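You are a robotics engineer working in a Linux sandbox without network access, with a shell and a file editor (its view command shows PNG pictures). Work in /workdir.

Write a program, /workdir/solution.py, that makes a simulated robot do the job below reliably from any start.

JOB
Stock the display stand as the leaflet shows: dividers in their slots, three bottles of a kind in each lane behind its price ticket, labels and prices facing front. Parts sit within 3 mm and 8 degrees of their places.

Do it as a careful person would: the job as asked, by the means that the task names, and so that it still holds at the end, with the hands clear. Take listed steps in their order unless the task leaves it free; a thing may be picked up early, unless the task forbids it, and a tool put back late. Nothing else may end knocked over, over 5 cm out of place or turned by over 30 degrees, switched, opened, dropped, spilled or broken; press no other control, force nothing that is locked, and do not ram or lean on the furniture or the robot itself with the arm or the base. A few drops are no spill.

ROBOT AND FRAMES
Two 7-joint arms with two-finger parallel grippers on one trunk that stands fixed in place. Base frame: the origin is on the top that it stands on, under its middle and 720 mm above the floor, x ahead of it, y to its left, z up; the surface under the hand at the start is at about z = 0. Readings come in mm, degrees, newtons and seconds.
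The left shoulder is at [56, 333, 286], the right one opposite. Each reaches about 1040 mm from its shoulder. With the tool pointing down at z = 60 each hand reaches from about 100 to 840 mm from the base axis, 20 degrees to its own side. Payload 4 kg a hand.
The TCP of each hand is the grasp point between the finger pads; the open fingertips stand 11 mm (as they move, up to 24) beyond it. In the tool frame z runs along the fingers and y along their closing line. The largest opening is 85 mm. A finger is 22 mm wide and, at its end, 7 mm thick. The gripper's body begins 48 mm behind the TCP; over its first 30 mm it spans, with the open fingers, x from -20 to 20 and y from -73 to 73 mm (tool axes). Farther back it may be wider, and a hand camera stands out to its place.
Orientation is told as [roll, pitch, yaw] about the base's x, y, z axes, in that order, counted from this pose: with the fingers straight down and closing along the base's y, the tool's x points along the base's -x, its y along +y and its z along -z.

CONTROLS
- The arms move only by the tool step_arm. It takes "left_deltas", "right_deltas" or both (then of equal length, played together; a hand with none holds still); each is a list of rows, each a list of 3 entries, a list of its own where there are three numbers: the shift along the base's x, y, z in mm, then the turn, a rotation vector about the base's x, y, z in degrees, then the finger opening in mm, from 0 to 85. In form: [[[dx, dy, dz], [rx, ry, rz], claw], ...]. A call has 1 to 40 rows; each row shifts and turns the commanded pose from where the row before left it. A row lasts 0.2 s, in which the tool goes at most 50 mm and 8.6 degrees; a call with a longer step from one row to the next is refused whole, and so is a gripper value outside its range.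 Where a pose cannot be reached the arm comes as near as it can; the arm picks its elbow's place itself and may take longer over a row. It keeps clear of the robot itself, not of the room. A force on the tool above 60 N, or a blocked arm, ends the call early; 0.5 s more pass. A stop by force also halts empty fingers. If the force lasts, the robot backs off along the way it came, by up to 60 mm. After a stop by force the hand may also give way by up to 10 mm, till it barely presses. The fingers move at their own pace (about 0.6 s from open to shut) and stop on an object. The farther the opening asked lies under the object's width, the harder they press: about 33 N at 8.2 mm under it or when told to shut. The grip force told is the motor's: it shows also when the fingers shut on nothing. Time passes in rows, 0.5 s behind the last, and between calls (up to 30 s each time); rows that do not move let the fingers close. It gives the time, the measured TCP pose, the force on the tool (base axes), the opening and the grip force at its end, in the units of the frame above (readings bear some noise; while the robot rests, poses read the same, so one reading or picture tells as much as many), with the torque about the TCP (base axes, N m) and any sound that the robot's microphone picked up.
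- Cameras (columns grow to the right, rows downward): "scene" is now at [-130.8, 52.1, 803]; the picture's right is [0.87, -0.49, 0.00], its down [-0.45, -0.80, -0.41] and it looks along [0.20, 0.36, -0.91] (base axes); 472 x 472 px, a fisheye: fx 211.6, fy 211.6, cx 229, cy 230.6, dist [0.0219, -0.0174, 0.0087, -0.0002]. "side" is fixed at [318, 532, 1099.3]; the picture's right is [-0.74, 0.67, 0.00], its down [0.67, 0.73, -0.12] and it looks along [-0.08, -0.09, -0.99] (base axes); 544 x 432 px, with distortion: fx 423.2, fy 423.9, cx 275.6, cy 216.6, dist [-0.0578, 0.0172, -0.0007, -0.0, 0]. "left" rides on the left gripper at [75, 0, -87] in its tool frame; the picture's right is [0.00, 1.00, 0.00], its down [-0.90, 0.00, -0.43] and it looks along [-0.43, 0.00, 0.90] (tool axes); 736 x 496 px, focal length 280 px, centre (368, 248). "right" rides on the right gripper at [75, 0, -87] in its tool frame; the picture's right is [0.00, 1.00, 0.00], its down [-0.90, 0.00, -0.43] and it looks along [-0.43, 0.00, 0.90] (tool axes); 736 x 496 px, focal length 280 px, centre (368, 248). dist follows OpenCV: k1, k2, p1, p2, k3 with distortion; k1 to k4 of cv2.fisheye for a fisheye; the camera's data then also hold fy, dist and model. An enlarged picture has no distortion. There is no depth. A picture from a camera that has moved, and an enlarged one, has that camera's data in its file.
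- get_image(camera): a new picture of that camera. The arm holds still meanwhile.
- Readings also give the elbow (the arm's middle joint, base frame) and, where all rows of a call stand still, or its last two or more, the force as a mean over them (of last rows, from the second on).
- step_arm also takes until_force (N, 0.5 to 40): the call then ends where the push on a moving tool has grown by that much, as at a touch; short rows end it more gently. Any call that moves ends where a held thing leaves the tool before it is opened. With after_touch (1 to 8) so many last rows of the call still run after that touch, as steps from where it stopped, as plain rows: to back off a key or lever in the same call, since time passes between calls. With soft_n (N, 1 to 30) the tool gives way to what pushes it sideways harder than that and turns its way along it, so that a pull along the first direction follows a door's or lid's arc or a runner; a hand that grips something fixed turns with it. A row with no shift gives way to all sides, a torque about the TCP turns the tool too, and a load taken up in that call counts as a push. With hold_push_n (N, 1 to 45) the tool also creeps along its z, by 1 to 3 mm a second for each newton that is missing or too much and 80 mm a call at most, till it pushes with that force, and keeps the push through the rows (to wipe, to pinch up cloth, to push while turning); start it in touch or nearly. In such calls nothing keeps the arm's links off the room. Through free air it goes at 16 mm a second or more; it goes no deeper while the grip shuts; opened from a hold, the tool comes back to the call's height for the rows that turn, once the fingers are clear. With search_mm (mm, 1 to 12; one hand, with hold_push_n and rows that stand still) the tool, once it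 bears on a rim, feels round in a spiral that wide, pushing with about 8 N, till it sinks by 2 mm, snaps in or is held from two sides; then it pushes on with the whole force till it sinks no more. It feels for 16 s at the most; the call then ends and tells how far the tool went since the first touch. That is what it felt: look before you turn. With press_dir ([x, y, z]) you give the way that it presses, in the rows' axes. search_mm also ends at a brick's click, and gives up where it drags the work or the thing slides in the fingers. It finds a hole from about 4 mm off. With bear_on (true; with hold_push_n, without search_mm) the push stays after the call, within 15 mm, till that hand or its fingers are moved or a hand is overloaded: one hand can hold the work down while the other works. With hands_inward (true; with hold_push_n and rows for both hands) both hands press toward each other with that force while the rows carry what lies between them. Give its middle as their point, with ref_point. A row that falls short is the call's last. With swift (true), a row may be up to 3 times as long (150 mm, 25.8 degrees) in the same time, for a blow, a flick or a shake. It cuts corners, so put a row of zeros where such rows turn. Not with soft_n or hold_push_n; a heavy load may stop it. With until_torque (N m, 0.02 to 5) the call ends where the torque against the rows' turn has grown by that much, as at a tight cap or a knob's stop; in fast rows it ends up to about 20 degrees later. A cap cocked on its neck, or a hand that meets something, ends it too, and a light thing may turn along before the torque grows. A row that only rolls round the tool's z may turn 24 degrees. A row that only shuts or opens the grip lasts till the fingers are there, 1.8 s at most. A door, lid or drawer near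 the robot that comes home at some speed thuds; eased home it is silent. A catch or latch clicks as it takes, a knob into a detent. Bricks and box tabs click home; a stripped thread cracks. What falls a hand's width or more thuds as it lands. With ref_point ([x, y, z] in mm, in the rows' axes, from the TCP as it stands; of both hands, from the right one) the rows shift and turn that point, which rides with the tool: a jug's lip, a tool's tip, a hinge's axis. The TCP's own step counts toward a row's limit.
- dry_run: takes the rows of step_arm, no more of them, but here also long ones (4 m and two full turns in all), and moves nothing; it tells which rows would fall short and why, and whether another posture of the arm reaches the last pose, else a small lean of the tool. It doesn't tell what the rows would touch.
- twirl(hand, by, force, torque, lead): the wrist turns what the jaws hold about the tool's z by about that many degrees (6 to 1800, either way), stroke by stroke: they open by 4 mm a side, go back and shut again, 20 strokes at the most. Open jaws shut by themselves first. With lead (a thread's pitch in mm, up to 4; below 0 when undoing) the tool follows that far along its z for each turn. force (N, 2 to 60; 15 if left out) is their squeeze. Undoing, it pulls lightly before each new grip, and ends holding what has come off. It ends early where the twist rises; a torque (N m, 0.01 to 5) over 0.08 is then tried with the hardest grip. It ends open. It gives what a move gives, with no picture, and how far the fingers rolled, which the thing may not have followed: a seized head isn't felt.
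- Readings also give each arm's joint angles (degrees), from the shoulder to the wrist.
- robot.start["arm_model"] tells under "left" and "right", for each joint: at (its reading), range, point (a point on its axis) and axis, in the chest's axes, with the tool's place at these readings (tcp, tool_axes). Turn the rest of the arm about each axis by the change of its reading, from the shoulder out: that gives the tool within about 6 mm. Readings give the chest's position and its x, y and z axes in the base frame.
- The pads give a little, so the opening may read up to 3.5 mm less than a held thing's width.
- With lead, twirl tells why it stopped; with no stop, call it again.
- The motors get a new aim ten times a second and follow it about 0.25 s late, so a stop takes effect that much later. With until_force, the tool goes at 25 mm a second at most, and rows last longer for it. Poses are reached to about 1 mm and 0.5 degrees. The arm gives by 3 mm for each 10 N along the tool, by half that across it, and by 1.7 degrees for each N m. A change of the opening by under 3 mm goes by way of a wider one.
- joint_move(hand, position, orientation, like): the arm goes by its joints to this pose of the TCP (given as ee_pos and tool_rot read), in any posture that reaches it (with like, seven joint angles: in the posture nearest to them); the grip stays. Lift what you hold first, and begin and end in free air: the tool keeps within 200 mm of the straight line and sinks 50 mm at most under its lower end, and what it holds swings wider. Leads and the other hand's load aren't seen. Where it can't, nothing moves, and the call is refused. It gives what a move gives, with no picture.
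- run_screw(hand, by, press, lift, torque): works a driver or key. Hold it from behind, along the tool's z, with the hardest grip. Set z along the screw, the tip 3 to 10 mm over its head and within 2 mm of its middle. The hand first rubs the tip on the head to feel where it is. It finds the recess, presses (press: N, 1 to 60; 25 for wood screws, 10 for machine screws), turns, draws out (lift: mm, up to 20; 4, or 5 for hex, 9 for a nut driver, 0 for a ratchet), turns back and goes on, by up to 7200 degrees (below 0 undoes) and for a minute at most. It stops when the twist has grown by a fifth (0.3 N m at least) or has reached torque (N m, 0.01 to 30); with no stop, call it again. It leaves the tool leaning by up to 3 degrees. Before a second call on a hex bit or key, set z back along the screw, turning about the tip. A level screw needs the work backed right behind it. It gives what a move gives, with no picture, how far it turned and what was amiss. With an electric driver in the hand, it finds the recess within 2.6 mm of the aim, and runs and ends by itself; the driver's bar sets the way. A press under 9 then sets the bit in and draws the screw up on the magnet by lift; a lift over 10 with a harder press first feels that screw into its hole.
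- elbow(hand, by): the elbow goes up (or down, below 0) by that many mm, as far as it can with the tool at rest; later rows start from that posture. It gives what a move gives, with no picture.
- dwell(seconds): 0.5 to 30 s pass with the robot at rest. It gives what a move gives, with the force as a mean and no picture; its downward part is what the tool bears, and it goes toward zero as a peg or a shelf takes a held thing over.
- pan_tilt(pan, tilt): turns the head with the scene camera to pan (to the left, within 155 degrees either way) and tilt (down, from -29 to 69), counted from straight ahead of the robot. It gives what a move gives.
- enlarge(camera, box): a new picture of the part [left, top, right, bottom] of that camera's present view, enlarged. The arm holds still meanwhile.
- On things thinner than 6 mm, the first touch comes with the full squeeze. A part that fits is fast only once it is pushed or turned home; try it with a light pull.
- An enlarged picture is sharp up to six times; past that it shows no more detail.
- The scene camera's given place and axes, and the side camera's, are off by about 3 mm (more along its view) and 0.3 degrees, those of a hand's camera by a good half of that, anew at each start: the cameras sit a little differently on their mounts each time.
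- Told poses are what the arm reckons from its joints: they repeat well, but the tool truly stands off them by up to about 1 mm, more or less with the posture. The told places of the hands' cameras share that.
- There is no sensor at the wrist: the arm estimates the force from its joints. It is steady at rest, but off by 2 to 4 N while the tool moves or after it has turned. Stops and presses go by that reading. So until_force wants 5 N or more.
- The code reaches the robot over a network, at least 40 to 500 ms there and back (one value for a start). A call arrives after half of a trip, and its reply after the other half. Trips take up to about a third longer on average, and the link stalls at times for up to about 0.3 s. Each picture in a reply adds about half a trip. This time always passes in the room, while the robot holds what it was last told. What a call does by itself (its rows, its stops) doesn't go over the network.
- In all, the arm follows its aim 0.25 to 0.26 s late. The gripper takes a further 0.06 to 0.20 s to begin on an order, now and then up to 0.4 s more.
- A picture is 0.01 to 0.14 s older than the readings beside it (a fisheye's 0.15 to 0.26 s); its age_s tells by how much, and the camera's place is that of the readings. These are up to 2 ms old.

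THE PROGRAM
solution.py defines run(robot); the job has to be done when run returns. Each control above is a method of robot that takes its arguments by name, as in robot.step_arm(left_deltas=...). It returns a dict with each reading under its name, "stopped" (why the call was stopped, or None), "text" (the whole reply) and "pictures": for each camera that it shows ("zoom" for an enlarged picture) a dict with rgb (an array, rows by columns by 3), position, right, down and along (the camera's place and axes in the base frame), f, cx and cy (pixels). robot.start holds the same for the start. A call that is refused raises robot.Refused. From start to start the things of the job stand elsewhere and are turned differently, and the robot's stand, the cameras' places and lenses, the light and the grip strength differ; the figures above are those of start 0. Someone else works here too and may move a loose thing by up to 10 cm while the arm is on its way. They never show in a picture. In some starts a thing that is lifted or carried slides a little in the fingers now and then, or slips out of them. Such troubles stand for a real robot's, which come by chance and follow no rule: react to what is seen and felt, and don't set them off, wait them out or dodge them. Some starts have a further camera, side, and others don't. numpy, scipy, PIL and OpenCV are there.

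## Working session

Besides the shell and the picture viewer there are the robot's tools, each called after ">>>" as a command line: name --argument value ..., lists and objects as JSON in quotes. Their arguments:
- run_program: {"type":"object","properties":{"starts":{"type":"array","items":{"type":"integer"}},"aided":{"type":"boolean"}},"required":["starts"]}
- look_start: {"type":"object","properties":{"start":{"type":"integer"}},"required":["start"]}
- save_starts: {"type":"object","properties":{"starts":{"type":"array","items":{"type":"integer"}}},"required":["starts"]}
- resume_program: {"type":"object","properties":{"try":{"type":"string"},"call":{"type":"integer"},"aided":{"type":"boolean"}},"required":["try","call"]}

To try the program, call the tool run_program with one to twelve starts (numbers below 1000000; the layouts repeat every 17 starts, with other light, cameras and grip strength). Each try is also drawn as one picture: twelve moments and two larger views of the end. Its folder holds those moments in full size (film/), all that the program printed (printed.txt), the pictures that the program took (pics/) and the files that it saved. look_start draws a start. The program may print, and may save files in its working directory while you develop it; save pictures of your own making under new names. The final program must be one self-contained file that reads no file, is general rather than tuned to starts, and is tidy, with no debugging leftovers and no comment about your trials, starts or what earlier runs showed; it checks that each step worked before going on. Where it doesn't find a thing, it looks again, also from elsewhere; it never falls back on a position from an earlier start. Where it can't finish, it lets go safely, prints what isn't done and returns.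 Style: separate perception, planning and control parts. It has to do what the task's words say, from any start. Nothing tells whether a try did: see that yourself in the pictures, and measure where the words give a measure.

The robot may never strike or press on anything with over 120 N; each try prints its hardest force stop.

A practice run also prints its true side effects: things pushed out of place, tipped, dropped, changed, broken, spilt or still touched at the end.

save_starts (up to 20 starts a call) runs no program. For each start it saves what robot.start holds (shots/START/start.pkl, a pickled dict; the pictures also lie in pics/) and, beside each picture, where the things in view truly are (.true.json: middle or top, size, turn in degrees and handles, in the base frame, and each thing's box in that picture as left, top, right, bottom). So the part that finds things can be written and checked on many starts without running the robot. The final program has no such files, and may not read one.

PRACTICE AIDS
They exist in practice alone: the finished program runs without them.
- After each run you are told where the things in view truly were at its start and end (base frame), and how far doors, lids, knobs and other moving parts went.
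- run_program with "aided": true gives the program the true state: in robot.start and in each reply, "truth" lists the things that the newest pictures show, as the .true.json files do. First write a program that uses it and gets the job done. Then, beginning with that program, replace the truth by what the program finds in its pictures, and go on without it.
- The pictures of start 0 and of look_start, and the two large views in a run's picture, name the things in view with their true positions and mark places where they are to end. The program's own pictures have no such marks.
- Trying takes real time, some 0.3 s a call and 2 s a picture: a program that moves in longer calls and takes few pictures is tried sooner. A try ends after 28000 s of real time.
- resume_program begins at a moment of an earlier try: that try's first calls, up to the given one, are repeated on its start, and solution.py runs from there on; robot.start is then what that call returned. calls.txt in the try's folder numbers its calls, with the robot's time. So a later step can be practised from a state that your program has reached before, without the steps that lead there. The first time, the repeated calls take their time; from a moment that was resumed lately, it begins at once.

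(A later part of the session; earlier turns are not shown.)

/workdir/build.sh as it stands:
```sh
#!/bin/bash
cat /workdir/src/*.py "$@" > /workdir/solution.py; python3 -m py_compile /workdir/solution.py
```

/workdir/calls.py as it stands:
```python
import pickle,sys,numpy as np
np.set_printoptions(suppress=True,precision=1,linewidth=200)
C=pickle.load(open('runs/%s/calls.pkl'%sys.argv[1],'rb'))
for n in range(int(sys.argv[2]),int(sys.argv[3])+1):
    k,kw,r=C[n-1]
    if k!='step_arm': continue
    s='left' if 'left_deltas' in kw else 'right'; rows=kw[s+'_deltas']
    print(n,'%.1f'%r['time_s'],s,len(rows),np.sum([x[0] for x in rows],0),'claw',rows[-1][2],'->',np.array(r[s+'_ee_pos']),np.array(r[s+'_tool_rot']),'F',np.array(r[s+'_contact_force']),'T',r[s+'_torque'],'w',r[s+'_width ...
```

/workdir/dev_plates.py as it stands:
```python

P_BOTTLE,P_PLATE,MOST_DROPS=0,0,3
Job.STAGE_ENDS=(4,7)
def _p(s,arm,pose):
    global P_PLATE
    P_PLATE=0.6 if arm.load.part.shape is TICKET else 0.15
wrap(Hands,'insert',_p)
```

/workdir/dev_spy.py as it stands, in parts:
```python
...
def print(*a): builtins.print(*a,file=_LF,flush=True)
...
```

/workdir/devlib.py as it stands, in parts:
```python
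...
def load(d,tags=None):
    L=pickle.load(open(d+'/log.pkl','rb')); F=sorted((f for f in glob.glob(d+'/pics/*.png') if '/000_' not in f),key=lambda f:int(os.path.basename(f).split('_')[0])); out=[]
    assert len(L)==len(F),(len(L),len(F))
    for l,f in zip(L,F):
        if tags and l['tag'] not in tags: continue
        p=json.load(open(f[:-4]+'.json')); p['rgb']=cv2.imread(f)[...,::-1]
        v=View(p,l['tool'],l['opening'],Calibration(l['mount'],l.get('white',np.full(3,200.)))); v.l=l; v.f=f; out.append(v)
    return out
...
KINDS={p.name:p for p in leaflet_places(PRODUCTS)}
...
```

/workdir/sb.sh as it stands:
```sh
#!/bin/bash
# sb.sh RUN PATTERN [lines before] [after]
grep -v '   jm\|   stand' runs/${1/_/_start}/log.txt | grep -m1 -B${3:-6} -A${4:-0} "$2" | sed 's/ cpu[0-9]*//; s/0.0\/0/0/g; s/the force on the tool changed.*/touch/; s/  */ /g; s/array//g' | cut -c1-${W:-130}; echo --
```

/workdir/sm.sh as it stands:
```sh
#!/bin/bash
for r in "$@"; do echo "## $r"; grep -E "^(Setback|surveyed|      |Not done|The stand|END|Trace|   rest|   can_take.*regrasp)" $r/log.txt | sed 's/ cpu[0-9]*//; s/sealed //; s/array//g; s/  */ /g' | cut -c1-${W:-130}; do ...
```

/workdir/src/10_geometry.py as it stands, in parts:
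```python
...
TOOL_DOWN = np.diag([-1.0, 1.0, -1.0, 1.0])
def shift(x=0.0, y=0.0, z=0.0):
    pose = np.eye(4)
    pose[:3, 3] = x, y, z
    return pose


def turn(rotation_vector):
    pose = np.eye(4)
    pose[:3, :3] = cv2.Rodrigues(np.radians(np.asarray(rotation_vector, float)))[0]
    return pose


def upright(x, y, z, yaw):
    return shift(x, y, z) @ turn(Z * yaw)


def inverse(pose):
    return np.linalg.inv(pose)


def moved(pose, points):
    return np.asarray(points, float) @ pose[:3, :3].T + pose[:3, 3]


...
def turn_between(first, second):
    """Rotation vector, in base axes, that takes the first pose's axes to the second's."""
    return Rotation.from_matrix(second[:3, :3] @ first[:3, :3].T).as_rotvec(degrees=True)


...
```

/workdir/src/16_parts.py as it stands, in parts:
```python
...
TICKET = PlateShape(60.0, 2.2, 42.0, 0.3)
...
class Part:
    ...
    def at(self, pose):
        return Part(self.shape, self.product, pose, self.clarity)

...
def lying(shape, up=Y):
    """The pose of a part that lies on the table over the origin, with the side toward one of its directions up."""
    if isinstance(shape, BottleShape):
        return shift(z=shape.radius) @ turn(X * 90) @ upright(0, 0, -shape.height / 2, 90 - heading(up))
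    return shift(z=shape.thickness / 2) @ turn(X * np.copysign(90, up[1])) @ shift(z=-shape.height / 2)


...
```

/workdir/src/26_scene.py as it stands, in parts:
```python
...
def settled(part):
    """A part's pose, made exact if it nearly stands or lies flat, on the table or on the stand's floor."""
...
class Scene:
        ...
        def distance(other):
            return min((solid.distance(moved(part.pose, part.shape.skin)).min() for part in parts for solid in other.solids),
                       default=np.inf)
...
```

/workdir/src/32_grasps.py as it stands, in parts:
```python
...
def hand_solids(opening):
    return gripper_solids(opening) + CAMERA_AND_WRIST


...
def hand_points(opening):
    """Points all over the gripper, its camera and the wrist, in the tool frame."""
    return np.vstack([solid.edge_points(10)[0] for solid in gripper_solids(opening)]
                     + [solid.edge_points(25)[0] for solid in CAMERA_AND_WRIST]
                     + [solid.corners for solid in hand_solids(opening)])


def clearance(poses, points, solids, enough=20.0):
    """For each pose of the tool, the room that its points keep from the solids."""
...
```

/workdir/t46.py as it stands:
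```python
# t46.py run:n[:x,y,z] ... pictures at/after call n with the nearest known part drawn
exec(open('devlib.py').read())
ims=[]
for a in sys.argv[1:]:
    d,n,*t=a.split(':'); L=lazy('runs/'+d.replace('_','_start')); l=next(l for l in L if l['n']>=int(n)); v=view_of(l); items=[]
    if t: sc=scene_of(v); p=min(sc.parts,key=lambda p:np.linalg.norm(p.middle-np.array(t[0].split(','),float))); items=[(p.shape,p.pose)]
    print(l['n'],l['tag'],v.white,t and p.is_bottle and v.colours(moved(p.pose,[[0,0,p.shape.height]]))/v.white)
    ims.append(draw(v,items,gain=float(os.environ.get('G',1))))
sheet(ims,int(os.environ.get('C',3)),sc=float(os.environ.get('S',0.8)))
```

```bash
cd /workdir; W=150 ./sm.sh runs/025_start20{0,1,2,3}
```

```text
## runs/025_start200
surveyed [60 118s] []
Setback: FORCED drop of iron ticket 0.71 at [200. 39. 129.] stand [ -64. -134.]
surveyed [250 454s] [] 
 iron ticket [201. 20. 1.] terr [-0. -0.3 0.1] yaw -0 tilt 90/90 
 TRUE price ticket [201.0, 20.0, 1.0] tilt 90
 can_take True right iron ticket [201. 20. 1.] g66 w60/78 lean90 regrasp twist 18.5
 can_take True right iron ticket [200. 20. 1.] g66 w60/78 lean90 regrasp twist 14.0
 can_take True left iron ticket [402. 20. 309.] g19 w2/14 lean0 regrasp twist 24.3
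Setback: FORCED drop of lutein ticket 0.47 at [191. 25. 130.] stand [ -76. -150.]
surveyed [361 674s] [] 
 lutein ticket [200. 33. 1.] terr [-0.1 -0.6 0.1] yaw -0 tilt 90/90 
 TRUE price ticket [202.0, 78.0, 35.0] tilt 180 
 TRUE price ticket [200.0, 34.0, 1.0] tilt 90
 can_take True right lutein ticket [200. 33. 1.] g66 w60/78 lean90 regrasp twist 18.3
 can_take True right lutein ticket [199. 34. 1.] g66 w60/78 lean90 regrasp twist 11.8
 can_take True left lutein ticket [376. 110. 296.] g6 w2/14 lean0 regrasp twist 18.3
Not done: iron bottle, lutein bottle, fish oil bottle, iron bottle, lutein bottle, fish oil bottle, iron bottle, lutein bottle, fish oil bottle.
END [450 853s]
## runs/025_start201
surveyed [60 118s] []
 can_take False left iron ticket [ 173. -396. 29.] g21 w2/14 lean20 regrasp twist 23.0
 can_take False left iron ticket [ 173. -396. 29.] g5 w2/14 lean10 regrasp twist 23.0
 can_take False left iron ticket [ 173. -396. 29.] g3 w2/14 lean30 regrasp twist 23.0
 can_take False left iron ticket [ 173. -396. 29.] g20 w2/14 lean10 regrasp twist 23.0
 can_take False left iron ticket [ 173. -396. 29.] g22 w2/14 lean30 regrasp twist 23.0
 can_take True right iron ticket [ 173. -396. 29.] g15 w2/14 lean40 regrasp twist 5.7
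 can_take True left iron ticket [384. -39. 283.] g35 w2/14 lean120 regrasp twist 49.7
 can_take True right iron ticket [425. -91. 285.] g6 w2/14 lean0 regrasp twist 18.1
Setback: FORCED drop of iron ticket 0.76 at [189. -60. 169.] stand [ 3. -112.]
surveyed [298 542s] [] 
 divider [290. 58. 37.] terr [31.9 4. -5.5] yaw 0 tilt 4/4 
 TRUE price ticket [159.0, -73.0, 30.0] tilt 90
Setback: the left hand did not get hold of the iron ticket
surveyed [358 687s] [] 
 divider [289. 58. 37.] terr [31.4 3.7 -6.5] yaw 0 tilt 4/4 
 TRUE price ticket [159.0, -73.0, 30.0] tilt 90
Setback: the iron ticket is not where it was
Traceback (most recent call last):
## runs/025_start202
surveyed [59 116s] []
Setback: FORCED drop of divider 0.94 at [354. 51. 134.] stand [-102. 16.]
surveyed [115 248s] [] 
 divider [339. 65. 2.] terr [ 0.1 -1.3 -14. ] yaw -41 tilt 90/98 
 TRUE lane divider [339.0, 66.0, 16.0] tilt 98
 can_take True right fish oil bottle [329. 141. 47.] g4 w39/47 lean0 regrasp twist 8.6
 rest [127 291s] (([345., 220., 0.]), ([0., 0., 1.]))
 can_take True right lutein bottle [229. 158. 51.] g4 w41/49 lean0 regrasp twist 17.0
Setback: the lutein bottle is not where it was
surveyed [179 381s] [] 
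 divider [340. 66. 15.] terr [ 1.4 -0.3 -1.2] yaw -41 tilt 84/98 
 TRUE lane divider [339.0, 66.0, 16.0] tilt 98
 can_take True right divider [340. 66. 15.] g151 w44/62 lean90 regrasp twist 2.2
 can_take True right divider [340. 67. 15.] g151 w44/62 lean90 regrasp twist 14.2
 can_take True left divider [311. 107. 301.] g121 w4/14 lean0 regrasp twist 20.1
Setback: the left arm stopped: stopped in row 22 (left hand): the arm was blocked (hand on the other arm); the commanded pose is now the measured one
Traceback (most recent call last):
## runs/025_start203
surveyed [61 113s] []
 can_take False left iron ticket [ 141. -461. 29.] g21 w2/14 lean20 regrasp twist 2.5
 can_take True right iron ticket [ 141. -461. 29.] g16 w2/14 lean30 regrasp twist 2.8
 can_take True left iron ticket [347. -60. 337.] g35 w2/14 lean120 regrasp twist 51.0
 can_take True right iron ticket [426. -95. 283.] g6 w2/14 lean0 regrasp twist 18.9
Setback: FORCED drop of iron ticket 0.64 at [168. -64. 185.] stand [-35. -79.]
surveyed [287 536s] [] 
 TRUE price ticket [55.0, -85.0, 21.0] tilt 180
 can_take True left iron ticket [ 53. -85. 23.] g22 w2/14 lean30 regrasp twist 36.8
 can_take True right iron ticket [422. 103. 320.] g26 w2/14 lean120 regrasp twist 55.7
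 can_take True left iron ticket [442. 56. 317.] g19 w2/14 lean0 regrasp twist 17.4
Setback: FORCED drop of iron ticket 0.97 at [151. -30. 132.] stand [-68. -96.]
surveyed [391 771s] [] 
 iron ticket [128. -26. 1.] terr [10.6 -1.3 0.1] yaw -179 tilt 90/90 
 TRUE price ticket [117.0, -25.0, 1.0] tilt 90
 can_take True left iron ticket [128. -26. 1.] g66 w60/78 lean90 regrasp twist 3.3
Setback: no iron ticket is in reach
surveyed [447 919s] [] 
 iron ticket [127. -26. 1.] terr [10.3 -1.5 0.1] yaw 1 tilt 90/90 
 TRUE price ticket [117.0, -25.0, 1.0] tilt 90
 can_take True left iron ticket [127. -26. 1.] g63 w60/78 lean90 regrasp twist 1.0
Setback: no iron ticket is in reach
Traceback (most recent call last):
```

```bash
cd /workdir && W=150 ./sm.sh runs/025_start20{5,6,7,9}
```

```text
## runs/025_start205
surveyed [61 119s] []
Setback: FORCED drop of lutein ticket 0.82 at [264. 44. 129.] stand [ 3. -96.]
surveyed [267 471s] [] 
 lutein ticket [225. 23. 0.] terr [-1. 0.4 -0.6] yaw 0 tilt 88/90 
 TRUE price ticket [226.0, 23.0, 1.0] tilt 90
Setback: no lutein ticket is in reach
surveyed [313 588s] [] 
 lutein ticket [225. 24. 1.] terr [-1. 0.6 0.1] yaw 0 tilt 90/90 
 TRUE price ticket [226.0, 23.0, 1.0] tilt 90
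 can_take True right lutein ticket [225. 24. 1.] g63 w60/78 lean90 regrasp twist 4.2
 can_take True right lutein ticket [226. 23. 1.] g66 w60/78 lean90 regrasp twist 3.8
 can_take True left lutein ticket [400. 23. 311.] g19 w2/14 lean0 regrasp twist 15.1
Setback: FORCED drop of lutein ticket 0.92 at [265. 46. 132.] stand [ 1. -96.]
surveyed [403 802s] [] 
 lutein ticket [299. 23. 19.] terr [1.7 7.2 4.2] yaw -153 tilt 6/90 
 TRUE price ticket [297.0, 16.0, 15.0] tilt 90
Setback: the lutein ticket is not where it was
surveyed [454 927s] [] 
 lutein ticket [289. 818. 29.] terr [ 8.6 659.1 -5.8] yaw -162 tilt 127/0 
 TRUE price ticket [297.0, 16.0, 15.0] tilt 90
 can_take True left lutein ticket [289. 818. 29.] g66 w60/78 lean90 regrasp twist 4.7
Setback: the lutein ticket is not where it was
Traceback (most recent call last):
## runs/025_start206
surveyed [61 120s] []
 can_take True right iron ticket [154. 31. 29.] g6 w2/14 lean0 regrasp twist 23.8
 can_take True left iron ticket [424. 58. 290.] g34 w2/14 lean120 regrasp twist 9.3
 can_take True right iron ticket [433. -60. 323.] g8 w2/14 lean20 regrasp twist 15.1
Setback: FORCED drop of lutein ticket 0.32 at [181. 224. 129.] stand [ 120. -143.]
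surveyed [308 558s] [] 
 lutein ticket [142. 218. 1.] terr [-0.7 0.6 0.1] yaw 0 tilt 90/90 
 TRUE price ticket [143.0, 217.0, 1.0] tilt 90
 can_take True right lutein ticket [142. 218. 1.] g63 w60/78 lean90 regrasp twist 6.1
 can_take True right lutein ticket [143. 217. 1.] g63 w60/78 lean90 regrasp twist 6.8
Setback: the right arm stopped: out of reach
surveyed [371 712s] [] 
 lutein ticket [129. 213. 1.] terr [-13.6 -3.6 0.1] yaw -179 tilt 90/90 
 TRUE price ticket [143.0, 217.0, 1.0] tilt 90
Setback: no lutein ticket is in reach
Traceback (most recent call last):
## runs/025_start207
surveyed [60 121s] []
Setback: FORCED drop of divider 0.37 at [381. 175. 134.] stand [173. 9.]
surveyed [177 343s] [] 
 TRUE lane divider [370.0, 145.0, 30.0] tilt 8 
 TRUE lane divider [378.0, 123.0, 29.0] tilt 63
Setback: the right hand did not get hold of the divider
surveyed [238 484s] [] 
 divider [ 330. -351. 31.] terr [ -48.7 -475.5 2.2] yaw 3 tilt 89/64 
 TRUE lane divider [370.0, 145.0, 30.0] tilt 8 
 TRUE lane divider [379.0, 124.0, 29.0] tilt 64
Setback: the left hand did not get hold of the divider
Traceback (most recent call last):
## runs/025_start209
surveyed [58 108s] []
Setback: FORCED drop of divider 0.43 at [377. 27. 134.] stand [143. 83.]
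surveyed [150 303s] [] 
 divider [348. 15. 2.] terr [0.2 1.1 0. ] yaw -27 tilt 90/90 
 TRUE lane divider [348.0, 14.0, 2.0] tilt 90 
 TRUE lane divider [406.0, -108.0, 30.0] tilt 8
 can_take True left divider [348. 15. 2.] g160 w44/62 lean90 regrasp twist 8.5
Setback: no divider is in reach
surveyed [268 510s] [] 
 divider [347. 15. 2.] terr [-1.3 0.7 0. ] yaw -27 tilt 90/90 
 TRUE lane divider [348.0, 14.0, 2.0] tilt 90
 can_take True right divider [347. 15. 2.] g169 w44/62 lean90 regrasp twist 22.1
 can_take True right divider [348. 15. 2.] g169 w44/62 lean90 regrasp twist 5.0
 can_take True left divider [396. -61. 293.] g57 w4/14 lean10 regrasp twist 31.3
Setback: FORCED drop of iron ticket 0.89 at [193. 242. 129.] stand [-75. -96.]
surveyed [391 758s] ['iron ticket'] 
 TRUE price ticket [197.0, 186.0, 43.0] tilt 12
surveyed [426 862s] ['fish oil ticket'] 
 TRUE price ticket [197.0, 186.0, 43.0] tilt 12
Setback: not found: fish oil ticket
surveyed [470 969s] [] 
 iron ticket [ 336. -943. -3.] terr [ 148.8 -821.5 -31.7] yaw -60 tilt 86/4 
 TRUE price ticket [197.0, 186.0, 43.0] tilt 12
Setback: no iron ticket is in reach
Traceback (most recent call last):
```

```bash
cd /workdir && grep -h "slipped out" runs/0{07,09,11,13,14,19,23,25}_*/log.txt | sort | uniq -c; ls -d runs/0{07,09,11,13,14,19,23,25}_* | wc -l; W=170 ./sb.sh 025_201 "divider 1$" 14 0;  W=170 ./sb.sh 025_201 "INSPECT" 0 1; grep -A1 INSPECT runs/025_start201/log.txt | cut -c1-100; python3 - <<'E'
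import pickle,numpy as np
for d in('025_start205','025_start201'):
    C=pickle.load(open('/workdir/runs/%s/calls.pkl'%d,'rb')); last=None
    for i,(k,kw,r) in enumerate(C):
        for t in r.get('truth') or []:
            if 'stand' in t['name'] and (last is None or np.linalg.norm(np.subtract(t['centre'],last))>2): last=t['centre']; print(d,i+1,k,t['centre'],t['yaw'],r.get('left_ee_pos'),r.get('right_ee_pos'))
E
```

```text
      1 Setback: the divider slipped out of the left hand
      1 Setback: the fish oil bottle slipped out of the left hand
      4 Setback: the iron bottle slipped out of the left hand
      1 Setback: the iron bottle slipped out of the right hand
      1 Setback: the lutein bottle slipped out of the left hand
      1 Setback: the lutein bottle slipped out of the right hand
54
 can_take True left divider [ 376. -230. 30.] g5 w4/14 lean10 direct twist 3.9
 measure True divider 1 [ 0. 0.6 -0.5] sup 0.53 terr [ 1.2 0.5 -0.3] yaw -0 tilt 0/0
 measure True divider 2 [-37.2 -1.6 1.3] sup 0.74 terr [-36. -1.1 1. ] yaw -0 tilt 0/0
 slide [0. 0.] [-0.5 0. -0.2] sup 0.91 terr [36.5 3.3 0.9] yaw 0 tilt 0/0
 slide [ 0. -0.] [-0. 0. -0.1] sup 0.91 terr [36.5 3.8 0.9] yaw 0 tilt 0/0
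 ! 82 ["stopped in row 13 (left hand): touch
 ! 83 ["stopped in row 3 (left hand): touch
 slide [0. 0.] [-0.2 -0. -0. ] sup 0.89 terr [36.5 3.4 -1.3] yaw -0 tilt 1/4
 ! 88 ["stopped in row 13 (left hand): touch
 ! 89 ["stopped in row 3 (left hand): touch
 slide [0. 0.] [-0.4 -0. -0. ] sup 0.89 terr [36.2 3.1 -1.9] yaw -0 tilt 0/4
 ! 94 ["stopped in row 13 (left hand): touch
 ! 95 ["stopped in row 3 (left hand): touch
 release [95 197s] [ 1.21 -0.6 4.97] [1.0, 0.6, 1.0]
== [99 202s] divider 1
--
INSPECT [187 324s] True 1.8/4 0 0 0 - - - - - - - - - - - - 
 true - 1.1/0 1.1/0 0.9/0 - - - - - - - - - - - -
--
INSPECT [187 324s cpu47] True 1.8/4 0.0/0 0.0/0 0.0/0 - - - - - - - - - - - - 
   true - 1.1/0 1.1/0 0.9/0 - - - - - - - - - - - -
--
INSPECT [298 542s cpu53] True 1.5/4 0.0/0 0.0/0 0.0/0 - - - - - - - - - - - - 
   true - 1.1/0 1.1/0 0.9/0 - - - - - - - - - - - -
--
INSPECT [358 687s cpu86] True 0.9/4 0.0/0 0.0/0 0.0/0 - - - - - - - - - - - - 
   true - 1.1/0 1.1/0 0.9/0 - - - - - - - - - - - -
025_start205 1 get_image [361.0, 45.0, 37.0] -91.0 None None
025_start205 328 step_arm [356.0, 73.0, 37.0] -102.0 [60.7, 749.4, 380.3] [225.6, 23.1, 47.7]
025_start205 331 step_arm [361.0, 72.0, 48.0] -102.0 [60.7, 749.4, 380.3] [228.0, 23.2, 42.5]
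025_start205 332 step_arm [359.0, 73.0, 37.0] -102.0 [60.7, 749.4, 380.2] [397.7, 9.8, 324.5]
025_start201 1 get_image [298.0, -44.0, 37.0] -84.0 None None
```

```bash
cd /workdir && python3 calls.py 025_start205 322 332 | cut -c1-220; grep -n "" runs/025_start201/calls.txt | sed -n '62,70p' | cut -c1-80; S=0.8 C=2 python3 t46.py 025_201:64:376,-230,30 025_201:68:376,-230,30 025_205:326:225,23,1 025_205:322:225,23,1
```

```text
322 638.3 right 10 [ 91.1 -18.4  -3.5] claw 85.0 -> [287.1  49.6 171.5] [-20.8 -19.6 -87.2] F [ 2.7  0.1 -0.3] T [0.08, 0.24, 0.18] w 85.1 
325 642.9 right 15 [-60.7 -26.5  -9.4] claw 78.0 -> [225.7  23.1 161.5] [  0.1   0.  168.6] F [ 3.8  0.4 -0.8] T [0.2, 0.36, 0.44] w 78.8 
326 647.5 right 20 [  0.7   0.  -98.8] claw 78.0 -> [226.8  22.9  63.6] [ -0.2  -0.3 169.3] F [-0.6 -0.2 -0.7] T [-0.06, -0.1, 0.17] w 78.8 
328 653.2 right 23 [ -0.3   0.3 -15.9] claw 78.0 -> [225.6  23.1  47.7] [  0.2   0.2 -11.1] F [-4.4  0.4 -0.3] T [-0.24, -0.17, -0.36] w 78.8 
329 655.3 right 7 [  0.9   0.1 -30. ] claw 78.0 -> [226.4  23.3  17.3] [ -0.3   0.  -11.1] F [-0.7 -2.   0.1] T [0.19, -0.33, 0.22] w 78.8 
330 657.3 right 1 [0. 0. 0.] claw 0.0 -> [227.   25.1  19.3] [  0.    0.  -11.1] F [-1.4  1.7  3.6] T [-0.17, -0.15, 0.15] w 60.0 
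331 658.7 right 4 [ 0.  0. 25.] claw 0.0 -> [228.   23.2  42.5] [  0.    0.2 -11.1] F [ 1.3 -0.6 -7.3] T [0.24, -0.13, 0.05] w 60.0 
332 662.5 right 13 [170.2 -13.4 281.6] claw 0.0 -> [397.7   9.8 324.5] [ 12.1  42.2 -85.2] F [2.8 0.  0. ] T [-0.1, -0.21, 0.62] w 60.0 
62:62 148.0 s dry_run
63:63 148.3 s dry_run
64:64 151.5 s step_arm
65:65 151.6 s enlarge
66:66 156.4 s step_arm
67:67 159.8 s step_arm
68:68 160.0 s get_image
69:69 161.6 s step_arm
70:70 163.6 s step_arm
65 examine [175.18 187.88 200.4 ] False
68 take [175.18 187.88 200.4 ] False
327 take [199.73 194.32 196.9 ] False
323 examine [199.73 194.32 196.9 ] False
```

View /workdir/v/a.png

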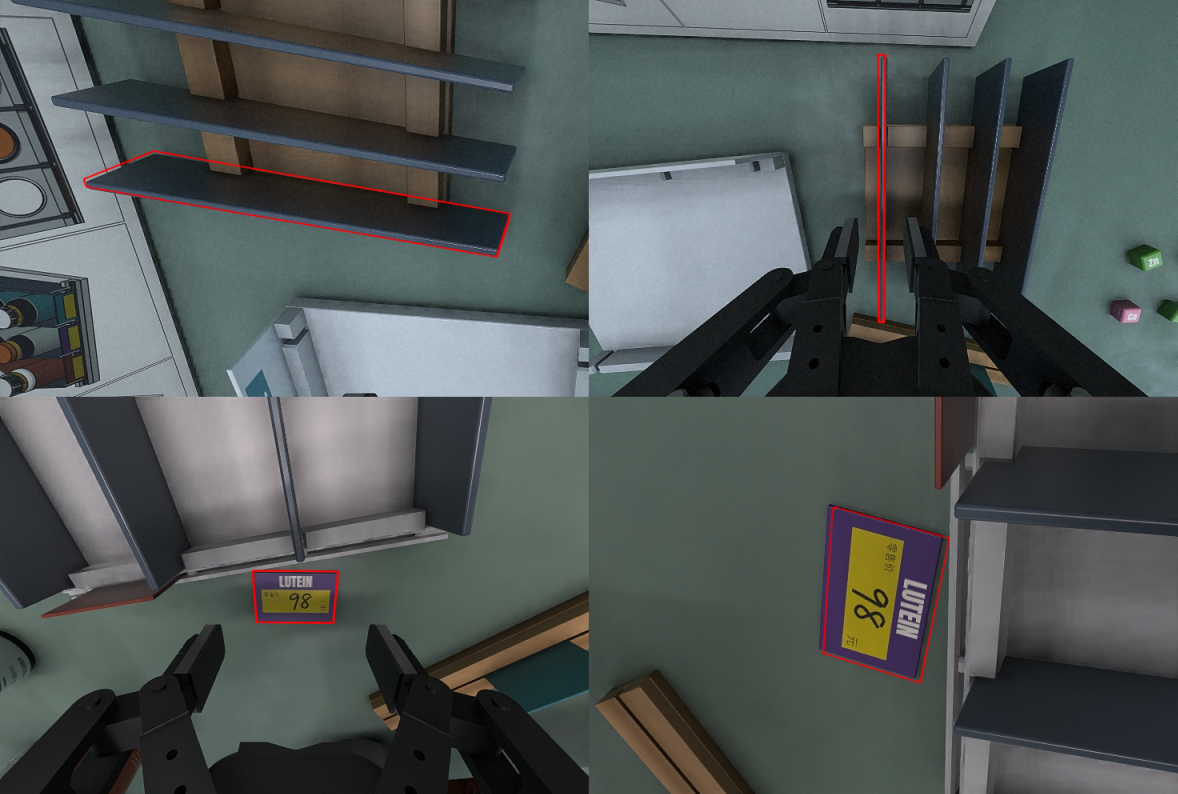

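```bash
cd /workdir && python3 - <<'E'
exec(open('devlib.py').read())
for up in (Y,-Y):
    p=KINDS['iron ticket'].at(upright(100,0,0,30)@lying(TICKET,up)); print(turn_between(p.pose,settled(p)))
E
python3 calls.py 025_start202 194 207 | cut -c1-200; grep -A12 "handover" runs/025_start202/log.txt | cut -c1-200 | head -20; ls runs/025_start202/film
```

```text
[ 0. -0. -0.]
[   0.   -0. -180.]
194 445.1 right 7 [  0.   -6.3 -30.5] claw 62.50914595557867 -> [339.   68.6  32.3] [  8.    6.5 139.6] F [1.6 0.9 1. ] T [-0.11, 0.23, 0.32] w 62.4 
195 446.8 right 1 [0. 0. 0.] claw 0.0 -> [339.1  69.   33.6] [  8.    6.2 139.6] F [-1.8  0.1  2.7] T [-0.16, -0.22, 0.29] w 44.0 
196 448.2 right 4 [ 0.  0. 25.] claw 0.0 -> [338.7  69.   58.1] [  7.8   6.3 139.6] F [ 0.   1.4 -0.5] T [-0.23, -0.05, 0.05] w 44.0 
197 455.2 right 29 [-31.5  27.4 257.4] claw 0.0 -> [307.3  96.5 315.4] [ 39.9   2.8 -15.6] F [-0.5 -1.2 -2.1] T [0.24, -0.06, -0.26] w 44.0 
200 465.4 left 10 [ -53.9 -331.6   47.1] claw 85.0 -> [399.7 141.6 427.5] [  10.2    1.  -174.9] F [-2.4 -1.   0.2] T [0.43, -0.41, 0.0] w 85.1 
203 471.4 left 23 [-134.1   62.1   39.6] claw 85.0 -> [266.6 204.4 467.2] [  6.9 -17.2  12.8] F [-0.8 -0.1 -1.1] T [0.04, -0.27, -0.12] w 85.1 
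206 478.4 left 22 [ 112.6  -64.5 -127.1] claw 28.0 -> [332.5 136.2 348.9] [ 53.   -8.3 156.7] F [-1.6  0.4 -3.6] T [-0.23, -0.52, -0.09] w 28.5 row 22 
   handover [196 448s cpu169] right ('g121 w4/14 lean0', array([305.,  92., 287.]))
   jm 198 left [-20.4, 14.5, -0.7, 76.1, 0.5, 89.4, 23.1]
   measure True divider 1 [-1.4 -0.5 -1.2] sup 0.57 terr [-1.4 -0.3 -2.2] yaw -4 tilt 50/130
   measure True divider 2 [ 2.2 -0.3  0.9] sup 0.62 terr [ 0.8 -0.6 -1.2] yaw -4 tilt 50/130
   can_take True left divider [311. 107. 301.] g121 w4/14 lean0 regrasp twist 20.1
   ! 206 ['stops so far: 1', 'stopped in row 22 (left hand): the arm was blocked (hand on the other arm); the commanded pose is now the measured one']
Setback: the left arm stopped: stopped in row 22 (left hand): the arm was blocked (hand on the other arm); the commanded pose is now the measured one
Traceback (most recent call last):
  File "solution.py", line 2446, in run
    try: Job(Spy(robot)).run(); print('END',stamp())
         ~~~~~~~~~~~~~~~~~~~^^
  File "solution.py", line 2409, in w
    r=f(*a,**k)
00_0s.png
01_25s.png
02_45s.png
03_67s.png
04_91s.png
05_116s.png
06_180s.png
07_217s.png
08_278s.png
09_327s.png
10_418s.png
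11_478s.pngTraceback (most recent call last):
  File "/workdir/calls.py", line 5, in <module>
    k,kw,r=C[n-1]
           ~^^^^^
IndexError: list index out of range
```

```bash
cd /workdir && cat > t52.py <<'E'
exec(open('devlib.py').read())
def P(p,r):
    T=shift(*p); T[:3,:3]=Rotation.from_euler('xyz',r,degrees=True).as_matrix(); return T@TOOL_DOWN
G=P([307.3,96.5,315.4],[39.9,2.8,-15.6]); T=P([332.5,136.2,348.9],[53,-8.3,156.7])
S=[s.at(G) for s in hand_solids(44)]
pts=moved(T,hand_points(28)); D=np.array([s.distance(pts) for s in S]); i,j=np.unravel_index(D.argmin(),D.shape); print(D.min(),i,hand_points(28)[j],moved(inverse(G),pts[j]))
print('giver z',G[:3,2],'x',G[:3,0],'taker z',T[:3,2],'x',T[:3,0])
C=pickle.load(open('runs/025_start202/calls.pkl','rb')); rows=C[205][1]['left_deltas']; print(len(rows),{k:v for k,v in C[205][1].items() if 'delt' not in k})
T=P([266.6,204.4,467.2],[6.9,-17.2,12.8])
for r in rows:
    R=turn(r[1])@T; R[:3,3]=T[:3,3]+r[0]; T=R; print(T[:3,3].round(),T[:3,2],clearance([T],hand_points(28),S,60.),clearance([T],hand_points(85),S,60.))
E
python3 t52.py
```

```text
-3.702146622223353 2 [-0.  21.5 23.8] [ -7.94  33.78 -19.66]
giver z [ 0.14  0.63 -0.77] x [-0.96  0.27  0.05] taker z [-0.4 -0.7 -0.6] x [ 0.91 -0.39 -0.14]
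22 {}
[267. 204. 467.] [ 0.26  0.18 -0.95] [60.] [54.78]
[265. 204. 461.] [ 0.2   0.18 -0.96] [60.] [52.89]
[263. 203. 454.] [ 0.15  0.17 -0.97] [60.] [51.17]
[260. 201. 448.] [ 0.09  0.16 -0.98] [54.55] [49.19]
[258. 197. 441.] [ 0.03  0.14 -0.99] [49.18] [46.57]
[256. 193. 435.] [-0.02  0.11 -0.99] [44.6] [43.45]
[254. 188. 429.] [-0.08  0.07 -0.99] [40.83] [39.85]
[253. 182. 423.] [-0.13  0.03 -0.99] [37.88] [35.85]
[253. 175. 417.] [-0.17 -0.01 -0.98] [34.89] [31.56]
[255. 168. 411.] [-0.22 -0.06 -0.97] [30.59] [27.15]
[252. 163. 405.] [-0.25 -0.12 -0.96] [30.1] [23.18]
[248. 158. 399.] [-0.28 -0.18 -0.94] [27.51] [18.92]
[246. 154. 393.] [-0.31 -0.23 -0.92] [24.25] [17.92]
[245. 149. 388.] [-0.33 -0.29 -0.9 ] [22.46] [18.49]
[245. 144. 382.] [-0.34 -0.36 -0.87] [19.4] [19.14]
[247. 139. 376.] [-0.34 -0.42 -0.84] [16.67] [12.53]
[251. 135. 370.] [-0.34 -0.47 -0.81] [15.56] [7.23]
[266. 131. 364.] [-0.33 -0.53 -0.78] [10.57] [7.8]
[288. 129. 358.] [-0.32 -0.58 -0.75] [-0.84] [5.46]
[314. 129. 352.] [-0.3  -0.63 -0.71] [-15.36] [-14.47]
[344. 133. 346.] [-0.27 -0.68 -0.68] [-1.31] [-10.92]
[379. 140. 340.] [-0.24 -0.72 -0.65] [27.32] [26.62]
```

```bash
cd /workdir && cat t38.py; cat t40.py; python3 - <<'E'
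import pickle
L=pickle.load(open('/workdir/runs/025_start207/log.pkl','rb'))
print([t for t in L[-3]['truth'] if t['tilt']>20])
E
```

```text
# replay the re-surveys of runs: t38.py run[:k] ...
exec(open('devlib.py').read())
def resurveys(d):
    L=lazy(d); G=[(k,list(g)) for k,g in itertools.groupby(L,key=lambda l:l['tag'])]; out=[]
    for i,(k,g) in enumerate(G):
        if k=='survey' and g[0]['stand'] is not None and len(g)>=16: out.append((g[:16],G[i+1][1][:6] if i+1<len(G) else []))
    first=next(l for l in L if l['parts']); H=[s for n,p in first['parts'] if 'bottle' not in n for s in holder_of(KINDS[n].at(p))]
    global FV; FV,cal=first_survey(d); cal(first['stand'])
    return out,H
def replay(g,ins,H):
    V=[view_of(l) for l in g]; sc=scene_of(V[0]); sc.holders=list(H); sc.first_views=FV
    if ins and 'inspect' in ins[0]['tag']: sc.move_stand(ins[0]['stand']); sc.inspect([view_of(l) for l in ins[:3]])
    return V,sc
if sys.argv[0]=='t38.py':
  for a in sys.argv[1:]:
    d,*ks=a.split(':'); out,H=resurveys('runs/'+d.replace('_','_start'))
    for k in map(int,ks) if ks else range(len(out)):
        t=time.time(); V,sc=replay(*out[k],H); sc.survey(V); T={}
        for v in V:
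            for x in v.l['truth'] or []: T[x['name'],tuple(np.round(np.array(x['centre'])/20))]=x
        print(d,k,'n',V[0].l['n'],'%.0fs'%(time.time()-t),'missing',[n for n,p in KINDS.items() if sc.missing(p)],'TRUE',[(x['name'][:12],x['centre'],x['tilt']) for x in T.values() if x['tilt']>4])
        for p in sc.loose():
            x=min(T.values(),key=lambda x:np.linalg.norm(x['centre']-p.middle)); e=p.middle-x['centre']
            if p.tilt>1 or 5<np.linalg.norm(e)<30: print('    ',p.name,p.middle.round(),e.round(1),'%.0f/%.0f'%(p.tilt,x['tilt']))
# crops of a re-survey round a point: t40.py run k x y z [n]
import sys; sys.argv[0]='x'; exec(open('t38.py').read())
ims=[]
for a in sys.argv[1:]:
    r,k,*p=a.split(','); out,H=resurveys('runs/'+r.replace('_','_start')); V=[view_of(l) for l in out[int(k)][0]]; P=np.array(p,float)
    for v in best_views(V,P+grid((-30,30),(-30,30),(-20,20)),most=4):
        c=v.project(P); s=130*v.focal/np.linalg.norm(v.eye-P)
        ims.append(cv2.resize(cv2.getRectSubPix(v.rgb[...,::-1].astype(np.uint8),(int(2*s),int(2*s)),tuple(map(float,c))),(280,280),interpolation=cv2.INTER_CUBIC))
sheet(ims,4)
[{'name': 'lane divider', 'centre': [379.0, 124.0, 29.0], 'size': [4.0, 189.0, 44.0], 'yaw': -93.0, 'tilt': 64, 'foot_top_z': [18.0, 41.0]}]
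```

```bash
cd /workdir && sed -i 's/most=4):/most=int(os.environ.get("N",4))):/; s/sheet(ims,4)/sheet(ims,int(os.environ.get("C",4)))/' t40.py && N=3 C=6 python3 t40.py 025_201,0,159,-73,30 025_202,0,339,66,16 025_203,0,55,-85,21 025_205,2,297,16,15 025_207,0,378,123,29 025_209,2,197,186,43
```

```text
(no output)
```

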